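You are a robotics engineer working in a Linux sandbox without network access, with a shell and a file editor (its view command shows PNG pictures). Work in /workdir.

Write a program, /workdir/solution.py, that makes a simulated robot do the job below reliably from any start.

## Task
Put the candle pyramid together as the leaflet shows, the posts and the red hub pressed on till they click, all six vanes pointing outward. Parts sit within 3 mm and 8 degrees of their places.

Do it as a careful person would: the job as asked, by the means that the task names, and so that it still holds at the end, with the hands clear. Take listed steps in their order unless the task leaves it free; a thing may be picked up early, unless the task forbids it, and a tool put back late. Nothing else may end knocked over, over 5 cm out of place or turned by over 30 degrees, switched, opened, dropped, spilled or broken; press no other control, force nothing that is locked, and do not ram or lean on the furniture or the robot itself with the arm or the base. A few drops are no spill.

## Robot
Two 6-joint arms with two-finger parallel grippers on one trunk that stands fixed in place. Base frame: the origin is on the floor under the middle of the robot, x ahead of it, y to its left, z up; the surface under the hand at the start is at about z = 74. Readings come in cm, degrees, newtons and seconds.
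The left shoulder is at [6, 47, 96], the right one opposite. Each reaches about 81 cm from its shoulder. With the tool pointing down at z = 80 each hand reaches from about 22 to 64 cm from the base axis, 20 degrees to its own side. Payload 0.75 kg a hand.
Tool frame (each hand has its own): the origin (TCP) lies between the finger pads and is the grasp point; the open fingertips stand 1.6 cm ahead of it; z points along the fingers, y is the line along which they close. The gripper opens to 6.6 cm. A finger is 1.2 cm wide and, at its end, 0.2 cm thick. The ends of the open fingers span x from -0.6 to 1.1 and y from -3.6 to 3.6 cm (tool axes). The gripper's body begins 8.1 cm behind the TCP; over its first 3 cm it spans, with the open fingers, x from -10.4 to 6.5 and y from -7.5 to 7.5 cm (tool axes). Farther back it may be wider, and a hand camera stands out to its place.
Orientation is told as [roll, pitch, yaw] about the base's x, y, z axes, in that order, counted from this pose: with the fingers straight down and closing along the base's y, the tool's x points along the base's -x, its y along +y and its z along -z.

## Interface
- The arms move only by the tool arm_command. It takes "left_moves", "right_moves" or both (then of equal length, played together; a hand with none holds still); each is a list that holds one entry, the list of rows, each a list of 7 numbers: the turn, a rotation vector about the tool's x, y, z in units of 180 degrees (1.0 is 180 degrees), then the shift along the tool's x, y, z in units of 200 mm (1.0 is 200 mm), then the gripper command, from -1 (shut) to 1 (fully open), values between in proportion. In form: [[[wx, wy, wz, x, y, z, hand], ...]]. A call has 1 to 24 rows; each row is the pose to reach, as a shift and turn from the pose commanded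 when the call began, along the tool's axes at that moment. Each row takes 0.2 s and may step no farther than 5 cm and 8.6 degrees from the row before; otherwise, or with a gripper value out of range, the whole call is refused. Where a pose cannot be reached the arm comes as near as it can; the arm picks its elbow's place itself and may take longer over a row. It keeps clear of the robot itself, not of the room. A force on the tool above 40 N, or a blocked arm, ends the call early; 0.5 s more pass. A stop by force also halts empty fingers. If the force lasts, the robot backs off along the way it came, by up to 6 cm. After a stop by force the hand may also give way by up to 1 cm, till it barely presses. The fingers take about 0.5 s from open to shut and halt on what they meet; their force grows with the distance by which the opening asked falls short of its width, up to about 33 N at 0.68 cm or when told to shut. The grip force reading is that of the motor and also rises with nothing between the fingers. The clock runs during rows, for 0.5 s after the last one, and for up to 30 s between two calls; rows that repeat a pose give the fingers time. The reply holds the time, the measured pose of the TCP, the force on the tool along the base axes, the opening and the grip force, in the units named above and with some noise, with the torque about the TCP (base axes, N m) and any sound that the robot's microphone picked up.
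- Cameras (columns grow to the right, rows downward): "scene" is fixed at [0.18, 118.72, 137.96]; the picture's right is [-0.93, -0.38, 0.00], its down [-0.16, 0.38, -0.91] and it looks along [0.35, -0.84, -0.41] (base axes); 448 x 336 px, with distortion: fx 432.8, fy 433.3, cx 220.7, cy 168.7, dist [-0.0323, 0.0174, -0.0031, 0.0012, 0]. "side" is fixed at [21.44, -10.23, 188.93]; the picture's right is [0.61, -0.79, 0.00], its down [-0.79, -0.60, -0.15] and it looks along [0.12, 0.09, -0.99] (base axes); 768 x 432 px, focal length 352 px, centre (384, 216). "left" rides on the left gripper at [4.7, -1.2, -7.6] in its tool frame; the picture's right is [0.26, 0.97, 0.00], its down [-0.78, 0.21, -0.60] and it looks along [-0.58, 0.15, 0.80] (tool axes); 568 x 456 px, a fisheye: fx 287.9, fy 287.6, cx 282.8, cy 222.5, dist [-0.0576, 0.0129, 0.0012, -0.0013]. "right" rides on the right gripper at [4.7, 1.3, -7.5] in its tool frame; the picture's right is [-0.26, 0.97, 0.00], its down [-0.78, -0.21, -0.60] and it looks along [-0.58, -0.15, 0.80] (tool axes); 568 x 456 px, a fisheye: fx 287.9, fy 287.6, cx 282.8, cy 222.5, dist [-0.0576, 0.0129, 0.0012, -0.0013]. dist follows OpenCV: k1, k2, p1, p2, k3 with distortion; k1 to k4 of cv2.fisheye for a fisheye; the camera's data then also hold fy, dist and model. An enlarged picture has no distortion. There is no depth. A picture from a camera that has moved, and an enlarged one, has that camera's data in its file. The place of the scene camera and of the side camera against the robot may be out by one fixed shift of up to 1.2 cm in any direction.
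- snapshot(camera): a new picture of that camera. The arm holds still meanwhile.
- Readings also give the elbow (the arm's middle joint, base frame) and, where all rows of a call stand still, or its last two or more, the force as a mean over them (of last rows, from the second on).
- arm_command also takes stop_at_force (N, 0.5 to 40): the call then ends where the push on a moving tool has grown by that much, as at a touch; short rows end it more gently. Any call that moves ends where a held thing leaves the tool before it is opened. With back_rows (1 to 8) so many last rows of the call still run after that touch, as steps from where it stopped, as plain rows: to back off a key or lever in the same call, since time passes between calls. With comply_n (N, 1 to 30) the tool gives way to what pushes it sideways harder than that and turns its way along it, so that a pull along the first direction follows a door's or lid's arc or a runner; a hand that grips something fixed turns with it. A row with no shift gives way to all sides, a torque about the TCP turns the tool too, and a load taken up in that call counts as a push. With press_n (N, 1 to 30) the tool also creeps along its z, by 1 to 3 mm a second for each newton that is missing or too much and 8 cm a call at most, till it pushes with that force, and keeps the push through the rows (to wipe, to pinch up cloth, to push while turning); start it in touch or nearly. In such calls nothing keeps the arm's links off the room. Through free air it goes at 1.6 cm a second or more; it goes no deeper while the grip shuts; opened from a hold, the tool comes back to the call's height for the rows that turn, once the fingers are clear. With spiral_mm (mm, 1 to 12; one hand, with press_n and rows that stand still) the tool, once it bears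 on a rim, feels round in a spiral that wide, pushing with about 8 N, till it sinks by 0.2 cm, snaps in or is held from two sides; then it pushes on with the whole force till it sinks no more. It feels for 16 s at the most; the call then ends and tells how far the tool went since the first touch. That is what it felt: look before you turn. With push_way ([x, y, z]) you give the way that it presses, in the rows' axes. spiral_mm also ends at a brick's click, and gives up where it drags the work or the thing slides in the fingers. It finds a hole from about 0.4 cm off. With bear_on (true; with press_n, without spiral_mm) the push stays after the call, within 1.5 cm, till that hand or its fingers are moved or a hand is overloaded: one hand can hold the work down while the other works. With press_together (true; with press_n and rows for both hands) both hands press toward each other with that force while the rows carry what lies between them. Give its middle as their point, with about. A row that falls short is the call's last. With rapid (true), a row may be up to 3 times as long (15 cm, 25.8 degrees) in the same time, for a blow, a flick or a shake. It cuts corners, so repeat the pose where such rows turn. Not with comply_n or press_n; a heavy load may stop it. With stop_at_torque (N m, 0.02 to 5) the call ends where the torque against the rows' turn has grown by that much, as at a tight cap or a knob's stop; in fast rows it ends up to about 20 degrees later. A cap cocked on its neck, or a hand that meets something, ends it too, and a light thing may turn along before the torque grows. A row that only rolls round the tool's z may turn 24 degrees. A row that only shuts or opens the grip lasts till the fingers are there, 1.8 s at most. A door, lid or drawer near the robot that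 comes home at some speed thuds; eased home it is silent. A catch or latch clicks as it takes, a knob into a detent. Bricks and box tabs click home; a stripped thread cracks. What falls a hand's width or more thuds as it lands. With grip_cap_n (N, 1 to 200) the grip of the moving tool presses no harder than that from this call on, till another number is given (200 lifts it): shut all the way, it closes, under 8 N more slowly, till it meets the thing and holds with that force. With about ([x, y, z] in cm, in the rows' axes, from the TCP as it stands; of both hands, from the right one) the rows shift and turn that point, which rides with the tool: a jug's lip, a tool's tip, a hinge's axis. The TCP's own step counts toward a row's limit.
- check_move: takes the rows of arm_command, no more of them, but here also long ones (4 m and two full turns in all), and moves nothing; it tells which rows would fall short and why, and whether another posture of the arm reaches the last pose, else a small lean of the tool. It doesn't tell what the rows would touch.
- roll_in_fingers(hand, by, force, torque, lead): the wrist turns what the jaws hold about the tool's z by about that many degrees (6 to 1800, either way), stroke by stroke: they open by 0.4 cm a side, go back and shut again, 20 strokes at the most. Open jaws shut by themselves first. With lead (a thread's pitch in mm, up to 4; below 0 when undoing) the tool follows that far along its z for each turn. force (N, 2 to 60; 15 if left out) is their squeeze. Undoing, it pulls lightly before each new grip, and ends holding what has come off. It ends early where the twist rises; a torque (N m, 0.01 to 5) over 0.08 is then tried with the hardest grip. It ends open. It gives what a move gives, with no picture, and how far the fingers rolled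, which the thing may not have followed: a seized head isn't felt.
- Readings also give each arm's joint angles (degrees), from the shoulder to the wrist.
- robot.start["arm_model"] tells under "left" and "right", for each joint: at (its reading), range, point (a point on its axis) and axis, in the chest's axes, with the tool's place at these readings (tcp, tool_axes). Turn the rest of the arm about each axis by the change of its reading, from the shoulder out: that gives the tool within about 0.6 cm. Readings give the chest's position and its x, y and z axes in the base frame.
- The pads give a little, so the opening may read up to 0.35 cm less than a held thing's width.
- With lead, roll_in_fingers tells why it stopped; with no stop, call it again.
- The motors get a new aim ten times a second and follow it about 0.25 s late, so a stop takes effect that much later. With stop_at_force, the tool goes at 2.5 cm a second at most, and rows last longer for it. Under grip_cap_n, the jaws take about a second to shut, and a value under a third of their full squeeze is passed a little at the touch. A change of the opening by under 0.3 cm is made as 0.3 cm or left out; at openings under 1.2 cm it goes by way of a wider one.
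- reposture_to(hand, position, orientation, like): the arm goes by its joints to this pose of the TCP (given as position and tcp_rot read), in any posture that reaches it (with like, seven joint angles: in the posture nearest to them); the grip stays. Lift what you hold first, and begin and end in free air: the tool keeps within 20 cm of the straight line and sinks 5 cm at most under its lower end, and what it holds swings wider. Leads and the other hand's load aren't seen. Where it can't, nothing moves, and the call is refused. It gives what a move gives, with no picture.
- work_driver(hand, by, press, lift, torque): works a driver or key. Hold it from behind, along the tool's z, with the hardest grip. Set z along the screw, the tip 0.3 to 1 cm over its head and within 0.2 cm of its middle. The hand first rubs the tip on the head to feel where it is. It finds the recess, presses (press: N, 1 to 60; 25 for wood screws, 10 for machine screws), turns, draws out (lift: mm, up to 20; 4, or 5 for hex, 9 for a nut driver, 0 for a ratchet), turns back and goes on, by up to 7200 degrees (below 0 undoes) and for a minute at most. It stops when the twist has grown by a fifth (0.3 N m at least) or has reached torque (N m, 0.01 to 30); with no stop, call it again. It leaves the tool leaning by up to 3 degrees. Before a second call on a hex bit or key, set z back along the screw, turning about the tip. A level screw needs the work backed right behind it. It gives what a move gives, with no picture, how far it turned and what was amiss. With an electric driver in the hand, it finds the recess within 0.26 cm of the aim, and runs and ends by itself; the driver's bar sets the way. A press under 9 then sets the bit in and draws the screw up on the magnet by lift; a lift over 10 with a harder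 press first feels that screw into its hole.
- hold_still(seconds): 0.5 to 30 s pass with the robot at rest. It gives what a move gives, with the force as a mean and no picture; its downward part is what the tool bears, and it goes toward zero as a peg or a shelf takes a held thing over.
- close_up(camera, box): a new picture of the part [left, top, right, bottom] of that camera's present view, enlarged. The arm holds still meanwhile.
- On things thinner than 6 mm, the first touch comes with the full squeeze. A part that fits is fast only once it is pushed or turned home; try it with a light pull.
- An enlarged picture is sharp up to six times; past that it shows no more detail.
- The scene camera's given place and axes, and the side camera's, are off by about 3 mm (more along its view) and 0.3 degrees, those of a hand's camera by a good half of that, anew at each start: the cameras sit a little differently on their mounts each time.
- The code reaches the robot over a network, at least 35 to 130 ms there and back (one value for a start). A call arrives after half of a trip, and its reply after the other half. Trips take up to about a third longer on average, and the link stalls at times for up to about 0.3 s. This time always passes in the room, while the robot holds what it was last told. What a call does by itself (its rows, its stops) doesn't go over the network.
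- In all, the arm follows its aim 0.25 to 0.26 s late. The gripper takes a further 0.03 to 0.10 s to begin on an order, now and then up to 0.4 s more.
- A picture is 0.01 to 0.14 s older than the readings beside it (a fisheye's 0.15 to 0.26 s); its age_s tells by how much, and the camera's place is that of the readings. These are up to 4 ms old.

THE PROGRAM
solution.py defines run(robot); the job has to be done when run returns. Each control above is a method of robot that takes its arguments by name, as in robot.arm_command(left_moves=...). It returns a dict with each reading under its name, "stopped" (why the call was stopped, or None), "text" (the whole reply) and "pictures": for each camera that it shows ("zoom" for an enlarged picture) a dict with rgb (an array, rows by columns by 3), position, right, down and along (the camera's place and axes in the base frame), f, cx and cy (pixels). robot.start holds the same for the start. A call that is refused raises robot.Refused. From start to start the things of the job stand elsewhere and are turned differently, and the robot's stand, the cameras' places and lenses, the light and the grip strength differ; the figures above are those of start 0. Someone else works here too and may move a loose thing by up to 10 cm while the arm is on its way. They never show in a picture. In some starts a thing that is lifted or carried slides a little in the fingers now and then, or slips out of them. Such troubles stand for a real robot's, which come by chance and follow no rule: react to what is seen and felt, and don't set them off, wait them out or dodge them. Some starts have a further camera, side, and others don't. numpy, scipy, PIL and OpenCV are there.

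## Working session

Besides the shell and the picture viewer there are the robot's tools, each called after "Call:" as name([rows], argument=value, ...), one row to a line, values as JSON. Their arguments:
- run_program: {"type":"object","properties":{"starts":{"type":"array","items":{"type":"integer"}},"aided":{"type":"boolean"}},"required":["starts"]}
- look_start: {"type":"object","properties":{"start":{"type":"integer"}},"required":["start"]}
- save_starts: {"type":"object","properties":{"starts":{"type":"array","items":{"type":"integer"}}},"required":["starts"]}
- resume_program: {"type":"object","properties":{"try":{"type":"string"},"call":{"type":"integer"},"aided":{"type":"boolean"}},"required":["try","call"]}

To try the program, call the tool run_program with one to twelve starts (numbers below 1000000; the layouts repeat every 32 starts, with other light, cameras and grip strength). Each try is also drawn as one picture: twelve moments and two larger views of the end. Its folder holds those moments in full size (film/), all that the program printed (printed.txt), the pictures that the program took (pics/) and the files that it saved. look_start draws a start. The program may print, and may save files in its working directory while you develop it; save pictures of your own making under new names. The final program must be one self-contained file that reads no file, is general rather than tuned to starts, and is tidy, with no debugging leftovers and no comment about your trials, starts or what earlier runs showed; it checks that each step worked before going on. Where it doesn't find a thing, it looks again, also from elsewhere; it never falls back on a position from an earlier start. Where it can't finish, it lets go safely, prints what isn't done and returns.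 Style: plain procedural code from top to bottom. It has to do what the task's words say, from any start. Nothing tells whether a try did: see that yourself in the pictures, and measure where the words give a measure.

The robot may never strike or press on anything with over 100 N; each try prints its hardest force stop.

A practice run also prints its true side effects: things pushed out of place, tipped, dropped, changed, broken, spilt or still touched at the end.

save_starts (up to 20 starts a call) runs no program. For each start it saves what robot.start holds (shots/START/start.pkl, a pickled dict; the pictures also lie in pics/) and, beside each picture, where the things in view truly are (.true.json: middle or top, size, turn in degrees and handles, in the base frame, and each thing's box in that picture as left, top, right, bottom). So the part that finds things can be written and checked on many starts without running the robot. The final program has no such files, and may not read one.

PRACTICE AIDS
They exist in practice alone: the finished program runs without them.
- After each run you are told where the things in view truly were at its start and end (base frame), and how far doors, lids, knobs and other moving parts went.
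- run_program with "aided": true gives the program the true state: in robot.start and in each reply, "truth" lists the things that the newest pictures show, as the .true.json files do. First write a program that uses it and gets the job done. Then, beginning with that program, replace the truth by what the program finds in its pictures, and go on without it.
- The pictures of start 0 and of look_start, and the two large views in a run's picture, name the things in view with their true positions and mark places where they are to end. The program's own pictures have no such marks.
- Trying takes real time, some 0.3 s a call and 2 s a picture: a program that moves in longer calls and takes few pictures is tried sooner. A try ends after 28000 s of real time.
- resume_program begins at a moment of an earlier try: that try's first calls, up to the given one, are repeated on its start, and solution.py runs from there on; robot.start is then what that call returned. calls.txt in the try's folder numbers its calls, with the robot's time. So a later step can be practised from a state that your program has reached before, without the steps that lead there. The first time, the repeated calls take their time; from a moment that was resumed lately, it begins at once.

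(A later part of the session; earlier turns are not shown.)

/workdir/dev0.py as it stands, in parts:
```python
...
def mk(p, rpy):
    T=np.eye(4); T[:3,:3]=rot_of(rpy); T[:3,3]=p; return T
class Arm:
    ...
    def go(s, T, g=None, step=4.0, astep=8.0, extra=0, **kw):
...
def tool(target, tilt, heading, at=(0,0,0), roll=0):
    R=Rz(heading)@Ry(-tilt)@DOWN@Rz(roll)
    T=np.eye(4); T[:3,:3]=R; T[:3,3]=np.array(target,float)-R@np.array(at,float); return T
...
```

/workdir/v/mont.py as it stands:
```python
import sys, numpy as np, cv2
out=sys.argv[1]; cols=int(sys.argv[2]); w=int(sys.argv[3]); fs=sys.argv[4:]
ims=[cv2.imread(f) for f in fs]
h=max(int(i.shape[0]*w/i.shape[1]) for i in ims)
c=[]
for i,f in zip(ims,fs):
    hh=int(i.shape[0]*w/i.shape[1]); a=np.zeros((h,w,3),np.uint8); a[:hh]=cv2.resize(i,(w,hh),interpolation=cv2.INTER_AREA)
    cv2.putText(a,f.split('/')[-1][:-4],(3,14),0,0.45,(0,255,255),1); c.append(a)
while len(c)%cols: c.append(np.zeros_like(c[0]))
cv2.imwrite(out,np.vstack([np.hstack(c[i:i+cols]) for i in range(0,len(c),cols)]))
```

```bash
cd /workdir; cat > v/dump.py <<'E'
import pickle,sys,cv2,os,shutil
log=pickle.load(open(sys.argv[1],'rb')); d=sys.argv[2]; shutil.rmtree(d,ignore_errors=True); os.makedirs(d)
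for i,(n,cam,p,r) in enumerate(log):
    cv2.imwrite(f'{d}/{i:02d}_{cam}_{n}.png',p['rgb'][:,:,::-1]); print(i,cam,n,p['rgb'].shape[:2],p['f'],end=' | ')
E
python3 v/dump.py v/log1.pkl v/l1; python3 v/mont.py v/a.png 3 500 v/l1/0[2-9]* v/l1/1[0-3]*
```

```text
0 side  (432, 768) 351.6 | 1 scene  (336, 448) 432.8 | 2 side base (432, 768) 1898.4 | 3 side tt (432, 768) 2109.3 | 4 side crown (432, 768) 2109.3 | 5 side hub (432, 768) 2109.3 | 6 side vanes (432, 768) 2109.3 | 7 side vanes (432, 768) 2109.3 | 8 scene base (333, 448) 1714.0 | 9 scene tt (333, 448) 1710.6 | 10 scene crown (333, 448) 1876.2 | 11 scene post (333, 448) 1556.5 | 12 scene tree (333, 448) 2558.4 | 13 scene hub (333, 448) 2569.7 | 14 left tt (456, 568) 287.9 | 15 left tt (568, 568) 344.0 | 16 left tt (568, 568) 1248.3 | 17 left tt (568, 568) 636.8 | 18 left crown (456, 568) 287.9 | 19 left crown (568, 568) 415.9 | 20 left base (456, 568) 287.9 | 21 left base (568, 568) 287.2 | 22 left tree (456, 568) 287.9 | 23 left tree (568, 568) 748.3 | 24 left post (456, 568) 287.9 | 25 left post (568, 568) 344.2 | 26 left post (568, 568) 1302.7 | 27 left post (568, 568) 809.5 | 28 right hub (456, 568) 287.9 | 29 right hub (568, 568) 576.4 | 30 right candle (456, 568) 287.9 | 31 right candle (568, 568) 632.8 | 32 right vane (456, 568) 287.9 | 33 right vane (568, 568) 578.9 | 34 right vane (456, 568) 287.9 | 35 right vane (568, 568) 593.8 | 36 right vane (456, 568) 287.9 | 37 right vane (568, 568) 560.5 | 38 right vane (456, 568) 287.9 | 39 right vane (568, 568) 574.2 | 40 right vane (456, 568) 287.9 | 41 right vane (568, 568) 537.1 | 
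```

View /workdir/v/a.png

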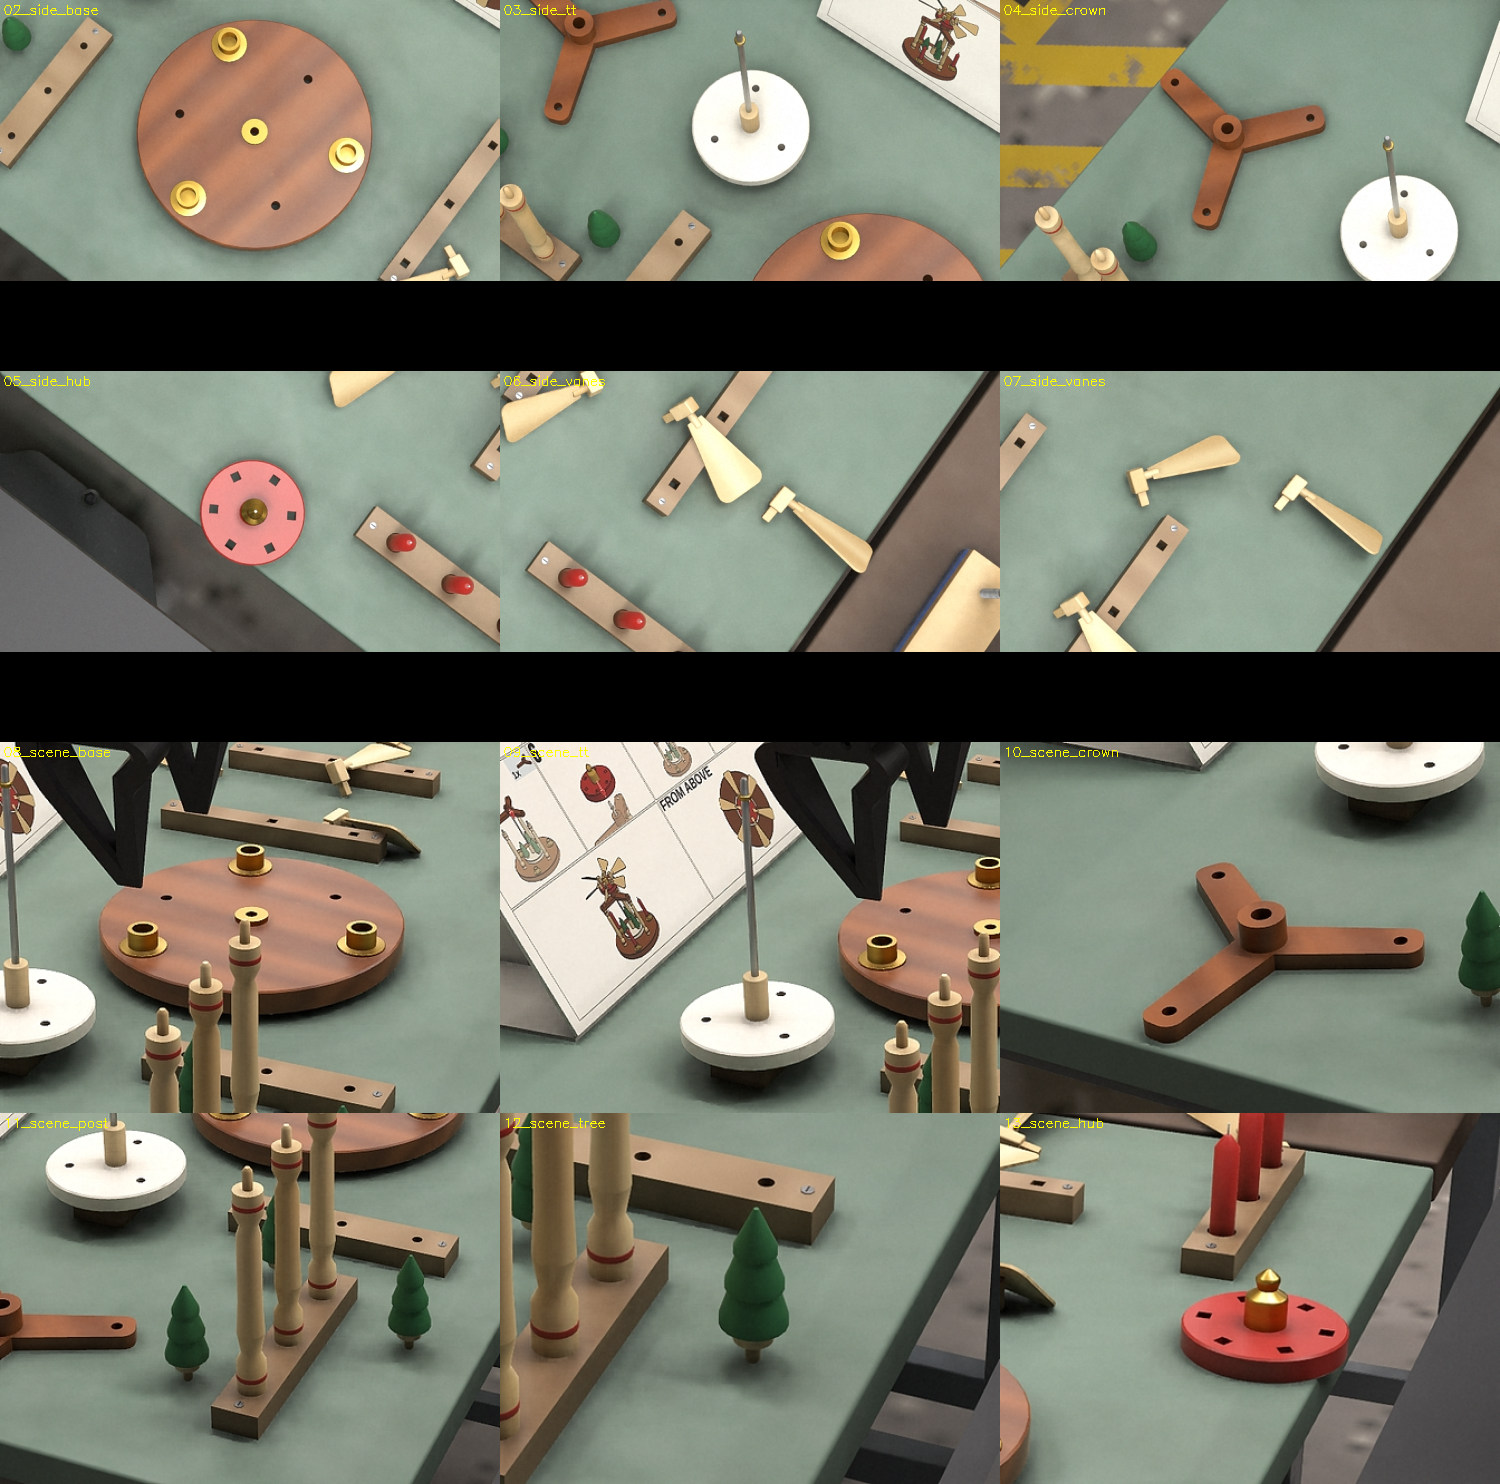

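```bash
cd /workdir; python3 v/mont.py v/a.png 4 450 v/l1/{14,16,17,19,20,23,26,27,29,31,33,35,37,39,41,38}*
```

```text
(no output)
```

View /workdir/v/a.png

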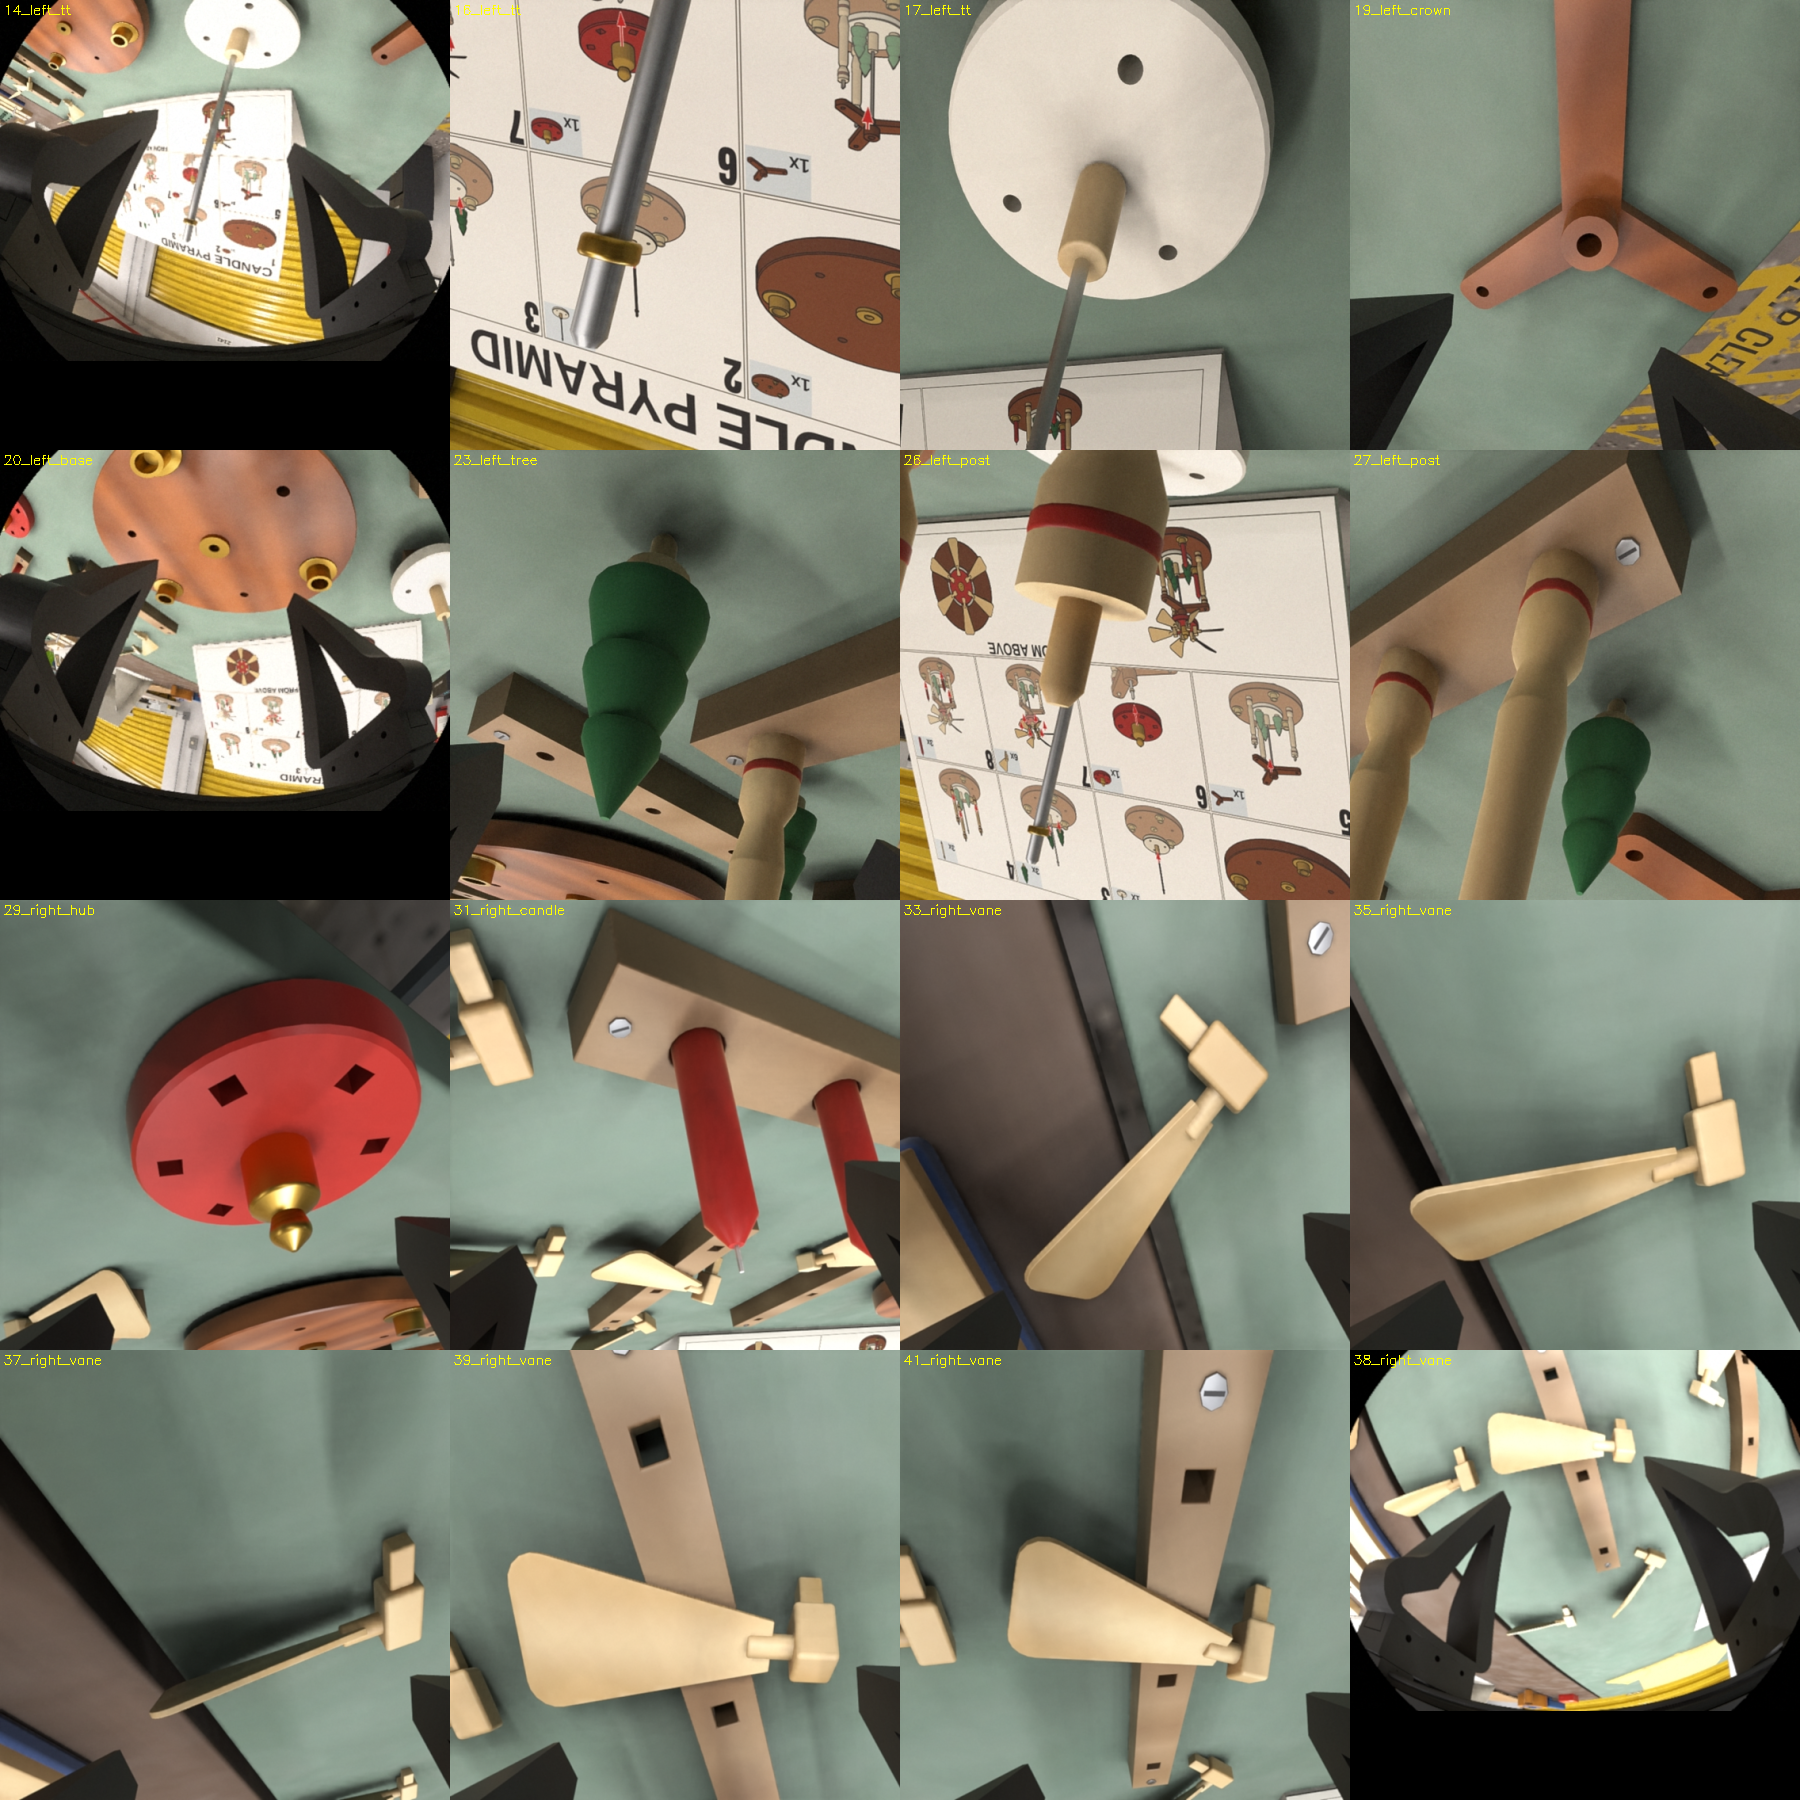

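```bash
mkdir -p /workdir/src; cd /workdir; cat > src/a_geom.py <<'E'
"""Puts the candle pyramid together in the order of its leaflet.

Lengths are in cm, angles in degrees, poses are 4 x 4 matrices.
"""
from types import SimpleNamespace as Record

import cv2
import numpy as np
from scipy.optimize import least_squares
from scipy.spatial import ConvexHull
from scipy.spatial.transform import Rotation

# ---------------------------------------------------------------- geometry

EX, EY, EZ = np.eye(3)
ORIGIN = np.zeros(3)
inv = np.linalg.inv
norm = np.linalg.norm


def unit(v):
    v = np.asarray(v, float)
    return v / np.maximum(norm(v, axis=-1, keepdims=True), 1e-12)


def turn(vector):
    """Rotation matrix of a rotation vector."""
    return cv2.Rodrigues(np.radians(np.asarray(vector, float)))[0]


def turn_of(R):
    return Rotation.from_matrix(R[:3, :3]).as_rotvec(degrees=True)


def frame(p=ORIGIN, R=np.eye(3)):
    T = np.eye(4)
    T[:3, :3], T[:3, 3] = R, p
    return T


def spin(vector):
    return frame(R=turn(vector))


def apply(T, points):
    return np.asarray(points, float) @ T[:3, :3].T + T[:3, 3]


def shifted(T, shift):
    return frame(T[:3, 3] + shift, T[:3, :3])


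def nudged(T, twist, pivot):
    """T turned by twist[:3] about the pivot and shifted by twist[3:]."""
    R = turn(twist[:3])
    return frame(R @ (T[:3, 3] - pivot) + pivot + twist[3:], R @ T[:3, :3])


def between(A, B, share):
    R = turn(share * turn_of(B[:3, :3] @ A[:3, :3].T)) @ A[:3, :3]
    return frame(A[:3, 3] + share * (B[:3, 3] - A[:3, 3]), R)


def angle(a, b):
    return np.degrees(np.arccos(np.clip(unit(a) @ unit(b), -1, 1)))


def align(a, b):
    """The smallest turn that takes direction a to direction b."""
    axis = np.cross(a, b)
    if norm(axis) < 1e-9:
        axis = np.cross(a, EX if abs(unit(a)[0]) < 0.9 else EY)
    return turn(unit(axis) * angle(a, b))


def polar(radius, bearing, z=0.0):
    return np.array([radius * np.cos(np.radians(bearing)), radius * np.sin(np.radians(bearing)), z])


def bearing_of(v):
    return np.degrees(np.arctan2(v[1], v[0]))


def wrap(a, period=360.0):
    return (a + period / 2) % period - period / 2


# -------------------------------------------------------------- kinematics

DOWN = np.diag([-1.0, 1.0, -1.0])
WRIST_TO_TOOL = np.array([[0.0, 0.0, 1.0], [0.0, 1.0, 0.0], [-1.0, 0.0, 0.0]])
UPPER_ARM, ELBOW_OFFSET, FOREARM, HAND_LENGTH = 30.0, 5.955, 30.0, 20.0
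JOINT_LOW = np.array([-175.0, -104.0, 2.0, -175.0, -105.0, -175.0])
JOINT_HIGH = np.array([175.0, 70.0, 178.0, 175.0, 126.0, 175.0])


def tool_turn(tilt, heading, roll=0.0):
    """Tool axes with the fingers leaning from straight down toward the heading."""
    return turn(heading * EZ) @ turn(-tilt * EY) @ DOWN @ turn(roll * EZ)


def links(shoulder, q):
    """Elbow, wrist, tool pose and joint axes; q counts as on the right arm."""
    R1 = turn(q[0] * EZ)
    R2 = R1 @ turn(q[1] * EY)
    R3 = R2 @ turn((q[2] - 90) * EY)
    R4 = R3 @ turn(q[3] * EX)
    R5 = R4 @ turn(q[4] * EY)
    R6 = R5 @ turn(q[5] * EX) @ WRIST_TO_TOOL
    elbow = shoulder + R2 @ [ELBOW_OFFSET, 0.0, UPPER_ARM]
    wrist = elbow + FOREARM * R3[:, 0]
    axes = np.array([EZ, R1[:, 1], R1[:, 1], R3[:, 0], R4[:, 1], R5[:, 0]])
    return elbow, wrist, frame(wrist + HAND_LENGTH * R6[:, 2], R6), axes


def postures(shoulder, T):
    """The joint angles, elbow up, that reach T: none, or one for either bend of the wrist."""
    w = T[:3, 3] - HAND_LENGTH * T[:3, 2] - shoulder
    upper, reach = np.hypot(UPPER_ARM, ELBOW_OFFSET), norm(w)
    if not 12 < reach < upper + FOREARM - 0.01:
        return []
    rise = np.degrees(np.arctan2(w[2], np.hypot(w[0], w[1])))
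    at_shoulder = np.degrees(np.arccos((upper ** 2 + reach ** 2 - FOREARM ** 2) / (2 * upper * reach)))
    at_wrist = np.degrees(np.arccos((FOREARM ** 2 + reach ** 2 - upper ** 2) / (2 * FOREARM * reach)))
    q0 = bearing_of(w)
    q1 = 90 - rise - at_shoulder - np.degrees(np.arctan2(ELBOW_OFFSET, UPPER_ARM))
    q2 = 90 - q1 - (rise - at_wrist)
    M = (turn(q0 * EZ) @ turn((q1 + q2 - 90) * EY)).T @ T[:3, :3] @ WRIST_TO_TOOL.T
    q3 = np.degrees(np.arctan2(M[1, 0], -M[2, 0]))
    q4 = np.degrees(np.arccos(np.clip(M[0, 0], -1, 1)))
    q5 = np.degrees(np.arctan2(M[0, 1], M[0, 2]))
    both = np.array([[q0, q1, q2, q3, q4, q5], [q0, q1, q2, wrap(q3 + 180), -q4, wrap(q5 + 180)]])
    return [q for q in both if np.all(q > JOINT_LOW) and np.all(q < JOINT_HIGH)]
E
cat > solution.py <<'E'
import sys; sys.path.insert(0,'/workdir'); sys.path.insert(0,'/workdir/src')
from dev0 import *
import a_geom as G
import pickle
def run(robot):
    A={'left':Arm(robot,'left'),'right':Arm(robot,'right')}
    log=[]; rng=np.random.default_rng(1)
    B=[t for t in robot.start['truth'] if t['name']=='pyramid base'][0] if isinstance(robot.start['truth'],list) else None
    c=np.array(B['centre']); print(B)
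    A['right'].go(mk([30,-50,108],[0,0,0])); A['left'].go(mk([30,55,108],[0,0,0]))
    for h,sg in (('left',1),('right',-1)):
        a=A[h]; sh=np.array([6,47*sg,96.]); n=0
        head0=G.bearing_of(c-sh)
        while n<22:
            T=tool(c+rng.normal(0,1.5,3)*[1,1,0],rng.uniform(-10,45),head0+rng.uniform(-40,40),(rng.uniform(-5,2),0,rng.uniform(15,30)),rng.uniform(-70,70))
            q=G.postures(sh,T)
            if not q or q[0][4]<22 or abs(q[0][3])>80 or q[0][2]<30 or T[2,3]<(99 if h=='left' else 92) or T[0,3]>56 or abs(q[0][5])>120: continue
            n+=1
            r=a.go(T,extra=3)
            box=[90,0,490,300]
            z=robot.close_up(camera=h,box=[134,10,434,310])['pictures']['zoom']
            log.append(('base',h,z,r,T))
        a.go(mk([30,52*sg,108],[0,0,0]))
    pickle.dump((B,log),open('/workdir/v/log2_%d.pkl'%(c[0]*10),'wb'))
E
```

```text
(no output)
```

Call:
run_program(starts=[0,4,2], aided=true)

```text
start 0: the program ran to its end; ended at 146 s after 92 calls; force stops 0; side effects: none; picture: runs/006_start0/film.png
truly, at the start (base frame, cm): pyramid base middle [46.3, 4.2, 75.9], turned -7.0 degrees; turntable middle [55.0, 23.2, 84.2], turned -90.0 degrees; fir tree middle [29.5, 32.2, 77.4], turned 118.0 degrees; candle middle [33.5, -26.3, 77.7], turned -90.0 degrees; fir tree middle [40.9, 40.5, 77.4], turned -98.0 degrees; candle middle [33.5, -31.8, 77.7], turned -90.0 degrees; fir tree middle [40.3, 27.7, 77.4], turned 133.0 degrees; candle middle [33.5, -37.3, 77.7], turned -90.0 degrees; three-armed crown middle [55.0, 39.9, 75.3], turned -38.0 degrees; vane middle [49.1, -29.4, 75.4], turned -108.0 degrees; vane middle [44.6, -16.3, 75.1], turned 153.0 degrees; vane middle [49.0, -40.6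, 75.1], turned -92.0 degrees; vane middle [37.3, -45.5, 75.1], turned -57.0 degrees; vane middle [65.6, -26.7, 75.1], turned -35.0 degrees; vane middle [69.6, -38.9, 75.1], turned -92.0 degrees; post middle [36.0, 41.7, 82.4], turned -90.0 degrees
truly, at the end (base frame, cm): pyramid base middle [46.3, 4.2, 75.9], turned -7.0 degrees; turntable middle [55.0, 23.2, 84.2], turned -90.0 degrees; fir tree middle [29.5, 32.2, 77.4], turned 118.0 degrees; candle middle [33.5, -26.3, 77.7], turned -90.0 degrees; fir tree middle [40.9, 40.5, 77.4], turned -98.0 degrees; candle middle [33.5, -31.8, 77.7], turned -90.0 degrees; fir tree middle [40.3, 27.7, 77.4], turned 133.0 degrees; candle middle [33.5, -37.3, 77.7], turned -90.0 degrees; three-armed crown middle [55.0, 39.9, 75.3], turned -38.0 degrees; vane middle [49.1, -29.4, 75.4], turned -108.0 degrees; vane middle [44.6, -16.3, 75.1], turned 153.0 degrees; vane middle [49.0, -40.6, 75.1], turned -92.0 degrees; vane middle [37.3, -45.5, 75.1], turned -57.0 degrees; vane middle [65.6, -26.7, 75.1], turned -35.0 degrees; vane middle [69.6, -38.9, 75.1], turned -92.0 degrees; post middle [36.0, 41.7, 82.4], turned -90.0 degrees
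{'name': 'pyramid base', 'centre': [46.3, 4.2, 75.9], 'size': [22.0, 22.0, 3.9], 'yaw': -7.0, 'tilt': 0, 'foot_top_z': [74.0, 77.9]}

start 4: the program ran to its end; ended at 138 s after 92 calls; force stops 0; side effects: none; picture: runs/006_start4/film.png
truly, at the start (base frame, cm): pyramid base middle [41.8, -5.5, 75.9], turned -6.0 degrees; turntable middle [50.0, 13.2, 84.2], turned -90.0 degrees; fir tree middle [25.9, -4.0, 77.4], turned -149.0 degrees; candle middle [28.5, -36.3, 77.7], turned -90.0 degrees; fir tree middle [27.5, 12.3, 78.0], turned -5.0 degrees; candle middle [28.5, -41.8, 77.7], turned -90.0 degrees; fir tree middle [25.9, 4.7, 77.4], turned 76.0 degrees; candle middle [28.5, -47.3, 77.7], turned -90.0 degrees; three-armed crown middle [52.6, 30.1, 75.3], turned 87.0 degrees; vane middle [35.1, -28.8, 75.1], turned 90.0 degrees; vane middle [47.0, -28.2, 76.3], turned -90.0 degrees; vane middle [54.0, -24.2, 75.4], turned 66.0 degrees; vane middle [40.0, -42.7, 76.3], turned -90.0 degrees; vane middle [50.6, -50.8, 75.1], turned 171.0 degrees; vane middle [53.3, -41.0, 75.5], turned 103.0 degrees; post middle [31.0, 31.7, 82.4], turned -90.0 degrees
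truly, at the end (base frame, cm): pyramid base middle [41.8, -5.5, 75.9], turned -6.0 degrees; turntable middle [50.0, 13.2, 84.2], turned -90.0 degrees; fir tree middle [25.9, -4.0, 77.4], turned -149.0 degrees; candle middle [28.5, -36.3, 77.7], turned -90.0 degrees; fir tree middle [27.5, 12.3, 78.0], turned -5.0 degrees; candle middle [28.5, -41.8, 77.7], turned -90.0 degrees; fir tree middle [25.9, 4.7, 77.4], turned 76.0 degrees; candle middle [28.5, -47.3, 77.7], turned -90.0 degrees; three-armed crown middle [52.6, 30.1, 75.3], turned 87.0 degrees; vane middle [35.1, -28.8, 75.1], turned 90.0 degrees; vane middle [47.0, -28.2, 76.3], turned -90.0 degrees; vane middle [54.0, -24.2, 75.4], turned 66.0 degrees; vane middle [40.0, -42.7, 76.3], turned -90.0 degrees; vane middle [50.6, -50.8, 75.1], turned 171.0 degrees; vane middle [53.3, -41.0, 75.5], turned 103.0 degrees; post middle [31.0, 31.7, 82.4], turned -90.0 degrees
{'name': 'pyramid base', 'centre': [41.8, -5.5, 75.9], 'size': [22.0, 22.0, 3.9], 'yaw': -6.0, 'tilt': 0, 'foot_top_z': [74.0, 77.9]}

start 2: the program ran to its end; ended at 128 s after 92 calls; force stops 0; side effects: none; picture: runs/006_start2/film.png
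truly, at the start (base frame, cm): pyramid base middle [52.5, -8.3, 75.9], turned -4.0 degrees; turntable middle [55.0, 13.2, 84.2], turned -90.0 degrees; fir tree middle [29.8, 6.4, 77.4], turned -22.0 degrees; candle middle [33.5, -36.3, 77.7], turned -90.0 degrees; fir tree middle [43.2, 24.1, 77.4], turned 67.0 degrees; candle middle [33.5, -41.8, 77.7], turned -90.0 degrees; fir tree middle [29.5, 19.5, 77.4], turned 30.0 degrees; candle middle [33.5, -47.3, 77.7], turned -90.0 degrees; three-armed crown middle [66.3, 29.5, 75.3], turned -12.0 degrees; vane middle [53.1, -31.8, 75.1], turned -151.0 degrees; vane middle [57.1, -25.7, 75.5], turned 8.0 degrees; vane middle [40.4, -42.7, 75.1], turned -80.0 degrees; vane middle [32.2, -15.7, 75.1], turned 36.0 degrees; vane middle [32.3, -51.9, 75.1], turned 166.0 degrees; vane middle [70.3, -36.5, 75.1], turned -100.0 degrees; post middle [36.0, 31.7, 82.4], turned -90.0 degrees
truly, at the end (base frame, cm): pyramid base middle [52.5, -8.3, 75.9], turned -4.0 degrees; turntable middle [55.0, 13.2, 84.2], turned -90.0 degrees; fir tree middle [29.8, 6.4, 77.4], turned -22.0 degrees; candle middle [33.5, -36.3, 77.7], turned -90.0 degrees; fir tree middle [43.2, 24.1, 77.4], turned 67.0 degrees; candle middle [33.5, -41.8, 77.7], turned -90.0 degrees; fir tree middle [29.5, 19.5, 77.4], turned 30.0 degrees; candle middle [33.5, -47.3, 77.7], turned -90.0 degrees; three-armed crown middle [66.3, 29.5, 75.3], turned -12.0 degrees; vane middle [53.1, -31.8, 75.1], turned -151.0 degrees; vane middle [57.1, -25.7, 75.5], turned 8.0 degrees; vane middle [40.4, -42.7, 75.1], turned -80.0 degrees; vane middle [32.2, -15.7, 75.1], turned 36.0 degrees; vane middle [32.3, -51.9, 75.1], turned 166.0 degrees; vane middle [70.3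, -36.5, 75.1], turned -100.0 degrees; post middle [36.0, 31.7, 82.4], turned -90.0 degrees
{'name': 'pyramid base', 'centre': [52.5, -8.3, 75.9], 'size': [22.0, 22.0, 3.9], 'yaw': -4.0, 'tilt': 0, 'foot_top_z': [74.0, 77.9]}
```

```bash
cd /workdir; ls -la --time-style=full-iso v/log2*; ls -ld --time-style=full-iso runs/00[678]* solution.py
```

```text
-rw-r--r-- 1 agent agent 42793960 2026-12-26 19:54:07.623819111 +0000 v/log2_418.pkl
-rw-r--r-- 1 agent agent 42793849 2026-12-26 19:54:18.331819562 +0000 v/log2_463.pkl
-rw-r--r-- 1 agent agent 42794070 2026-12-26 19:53:55.099818582 +0000 v/log2_525.pkl
drwxr-xr-x 4 agent agent 4096 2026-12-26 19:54:28.683819999 +0000 runs/006_start0
drwxr-xr-x 4 agent agent 4096 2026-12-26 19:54:06.651819070 +0000 runs/006_start2
drwxr-xr-x 4 agent agent 4096 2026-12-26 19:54:18.363819564 +0000 runs/006_start4
-rw-r--r-- 1 agent agent 1280 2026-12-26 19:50:14.030669556 +0000 solution.py
```

```bash
cd /workdir; cat > src/b_shape.py <<'E'


# ------------------------------------------------------------------ shapes
# A shape holds sample points on its edges, on the flanks of its turned pieces (whose outline
# depends on the eye), and convex pieces that hide what lies behind them.

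SPACING = 0.22
SIDES = 12


def piece(corners):
    """The planes of a convex piece, filled up to a fixed number."""
    planes = np.unique(ConvexHull(corners).equations.round(4), axis=0)
    return np.vstack([planes, np.tile(planes[0], (SIDES + 4 - len(planes), 1))])


def edge_rows(points, tangents, first, second, paint, sharp):
    """Rows of point, tangent, the normals of both faces, paint and whether it shows as a crease."""
    columns = [np.broadcast_to(a, points.shape) for a in (points, tangents, first, second)]
    return np.hstack(columns + [np.tile([PAINTS.index(paint), sharp], (len(points), 1))])


def circle(radius, z, first, second, paint, sharp, spacing=SPACING):
    """A circular edge; the normals are given by their radial and axial parts."""
    count = int(np.clip(6.3 * round(radius, 1) / spacing, 16, 150))
    a = (np.arange(count) + 0.5) * 2 * np.pi / count
    out = np.stack([np.cos(a), np.sin(a), 0 * a], 1)
    normals = [out * n[0] + EZ * n[1] for n in (first, second)]
    return edge_rows(out * radius + EZ * z, np.cross(EZ, out), *normals, paint, sharp)


def shape(edges=(), flanks=(), pieces=(), corners=()):
    return Record(edges=np.vstack([np.zeros((0, 14)), *edges]), flanks=np.vstack([np.zeros((0, 9)), *flanks]),
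                  pieces=np.array(pieces).reshape(-1, SIDES + 4, 4), corners=list(corners))


def turned(profile, paint, creases=()):
    """A body turned about z; the profile lists (radius, z) from the bottom up."""
    profile = np.array(profile, float)
    steps = np.diff(profile, axis=0)
    normals = unit(np.stack([steps[:, 1], -steps[:, 0]], 1))
    edges, flanks, corners = [], [], []
    for k, (radius, z) in enumerate(profile):
        if 0 < k < len(steps) and radius > 0.03 and np.linalg.det(steps[k - 1:k + 1]) > 0:
            edges.append(circle(radius, z, normals[k - 1], normals[k], paint, k in creases))
    for (r0, z0), (r1, z1) in zip(profile, profile[1:]):
        if z1 - z0 > 0.01:
            count = max(1, round(np.hypot(r1 - r0, z1 - z0) / SPACING))
            for s in (np.arange(count) + 0.5) / count:
                flanks.append([0, 0, z0 + s * (z1 - z0), 0, 0, 1, r0 + s * (r1 - r0), (r1 - r0) / (z1 - z0),
                               PAINTS.index(paint)])
            corners.append(np.array([polar(max(r, 0.02), a, z) for r, z in ((r0, z0), (r1, z1))
                                     for a in np.arange(SIDES) * 360 / SIDES]))
    return shape(edges, flanks, [piece(c) for c in corners], corners)


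def line(a, b, first, second, paint, sharp, inset=0.0):
    count = max(1, round(norm(b - a) / SPACING * 1.5))
    s = inset + (np.arange(count) + 0.5) / count * (norm(b - a) - 2 * inset)
    return edge_rows(a + s[:, None] * unit(b - a), unit(b - a), first, second, paint, sharp)


def slab(rim, z0, z1, paint, sharp=False, inset=0.0):
    """A convex outline, counter-clockwise, drawn out from z0 to z1."""
    low, high = (np.array([[x, y, z] for x, y in rim]) for z in (z0, z1))
    out = unit(np.cross(np.roll(low, -1, 0) - low, EZ))
    edges = []
    for k in range(len(rim)):
        edges += [line(low[k - 1], low[k], out[k - 1], -EZ, paint, sharp, inset),
                  line(high[k - 1], high[k], out[k - 1], EZ, paint, sharp, inset),
                  line(low[k], high[k], out[k - 1], out[k], paint, False, inset)]
    corners = np.vstack([low, high])
    return shape(edges, [], [piece(corners * 0.97 + corners.mean(0) * 0.03)], [corners])


def oblong(dx, dy):
    return [(dx / 2, -dy / 2), (dx / 2, dy / 2), (-dx / 2, dy / 2), (-dx / 2, -dy / 2)]


def round_hole(radius, z):
    return shape([circle(radius, z + 0.01, (0, 1), (1, 0), "hole", 2, 0.1)])


def square_hole(width, z):
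    rim = np.array([[x, y, z + 0.01] for x, y in oblong(width, width)])
    return shape([line(rim[k - 1], rim[k], EZ, unit(np.cross(rim[k] - rim[k - 1], EZ)), "hole", 2, 0.06)
                  for k in range(4)])


def placed(S, T):
    R = T[:3, :3]
    edges, flanks = S.edges.copy(), S.flanks.copy()
    edges[:, :12] = (edges[:, :12].reshape(-1, 3) @ R.T).reshape(-1, 12)
    flanks[:, :6] = (flanks[:, :6].reshape(-1, 3) @ R.T).reshape(-1, 6)
    edges[:, :3] += T[:3, 3]
    flanks[:, :3] += T[:3, 3]
    return Record(edges=edges, flanks=flanks, pieces=S.pieces @ inv(T), corners=[apply(T, c) for c in S.corners])


def joined(*shapes):
    return shape([s.edges for s in shapes], [s.flanks for s in shapes], np.concatenate([s.pieces for s in shapes]),
                 [c for s in shapes for c in s.corners])


def around(S, radius, count, first=0.0):
    return joined(*[placed(S, spin((first + 360 * k / count) * EZ) @ frame(radius * EX)) for k in range(count)])


def hidden(points, eye, pieces):
    """Which points have a piece between them and the eye."""
    if not len(pieces) or not len(points):
        return np.zeros(len(points), bool)
    planes = pieces.astype(np.float32)
    at_eye = planes[..., :3] @ eye.astype(np.float32) + planes[..., 3]
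    rays = (points - eye).astype(np.float32)
    slope = (rays @ planes[..., :3].reshape(-1, 3).T).reshape(len(points), *at_eye.shape)
    slope[slope == 0] = 1e-9
    t = -at_eye / slope
    enter = np.where(slope < 0, t, 0).max(2)
    leave = np.where(slope > 0, t, 1).min(2)
    return (enter < np.minimum(leave, 1 - 0.03 / norm(rays, axis=1, keepdims=True))).any(1)


def outline(S, eye):
    """The edges that may show from the eye: points, tangents, outward ways, paints, kinds.

    Kind 0 has the paint on its inner side alone, 1 is a crease, 2 the rim of a hole."""
    P, D, A, B = (S.edges[:, k:k + 3] for k in (0, 3, 6, 9))
    sight = unit(eye - P)
    a, b = (A * sight).sum(1), (B * sight).sum(1)
    rim = S.edges[:, 13] == 2
    border = (a * b < 0) & ~rim
    crease = (np.minimum(a, b) > 0.25) & (S.edges[:, 13] == 1)
    show = border | crease | (rim & (a > 0.15))
    rows = [np.hstack([P, D, np.where(rim[:, None], B, A + B), S.edges[:, 12:13],
                       (crease + 2 * rim)[:, None]])[show]]
    C, Z, radius, slope = S.flanks[:, :3], S.flanks[:, 3:6], S.flanks[:, 6:7], S.flanks[:, 7:8]
    height = ((eye - C) * Z).sum(1, keepdims=True)
    across = eye - C - height * Z
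    cos = (radius + slope * height) / np.maximum(norm(across, axis=1, keepdims=True), 1e-6)
    for sign in (1, -1):
        out = cos * unit(across) + sign * np.sqrt(np.maximum(1 - cos ** 2, 0)) * np.cross(Z, unit(across))
        rows.append(np.hstack([C + radius * out, unit(Z + slope * out), out - slope * Z, S.flanks[:, 8:],
                               0 * cos])[abs(cos[:, 0]) < 0.98])
    return np.vstack(rows)
E
cat > v/col.py <<'E'
import pickle, numpy as np, cv2
ims=[]
for n in (463,418,525):
    B,log=pickle.load(open(f'v/log2_{n}.pkl','rb'))
    for i in (0,5,9,22,27,33): ims.append(cv2.resize(log[i][2]['rgb'],(284,284),interpolation=cv2.INTER_AREA))
cv2.imwrite('v/a.png',np.vstack([np.hstack(ims[i*6:i*6+6]) for i in range(3)])[:,:,::-1])
print({k:v for k,v in log[0][2].items() if k!='rgb'})
E
python3 v/col.py
```

```text
{'position': array([ 31.  ,   7.01, 103.14]), 'right': array([0.6482, 0.7604, 0.0406]), 'down': array([ 0.2872, -0.2935,  0.9118]), 'along': array([ 0.7052, -0.5793, -0.4086]), 'f': 357.8, 'cx': 280.7, 'cy': 421.9, 'age_s': 0.187}
```

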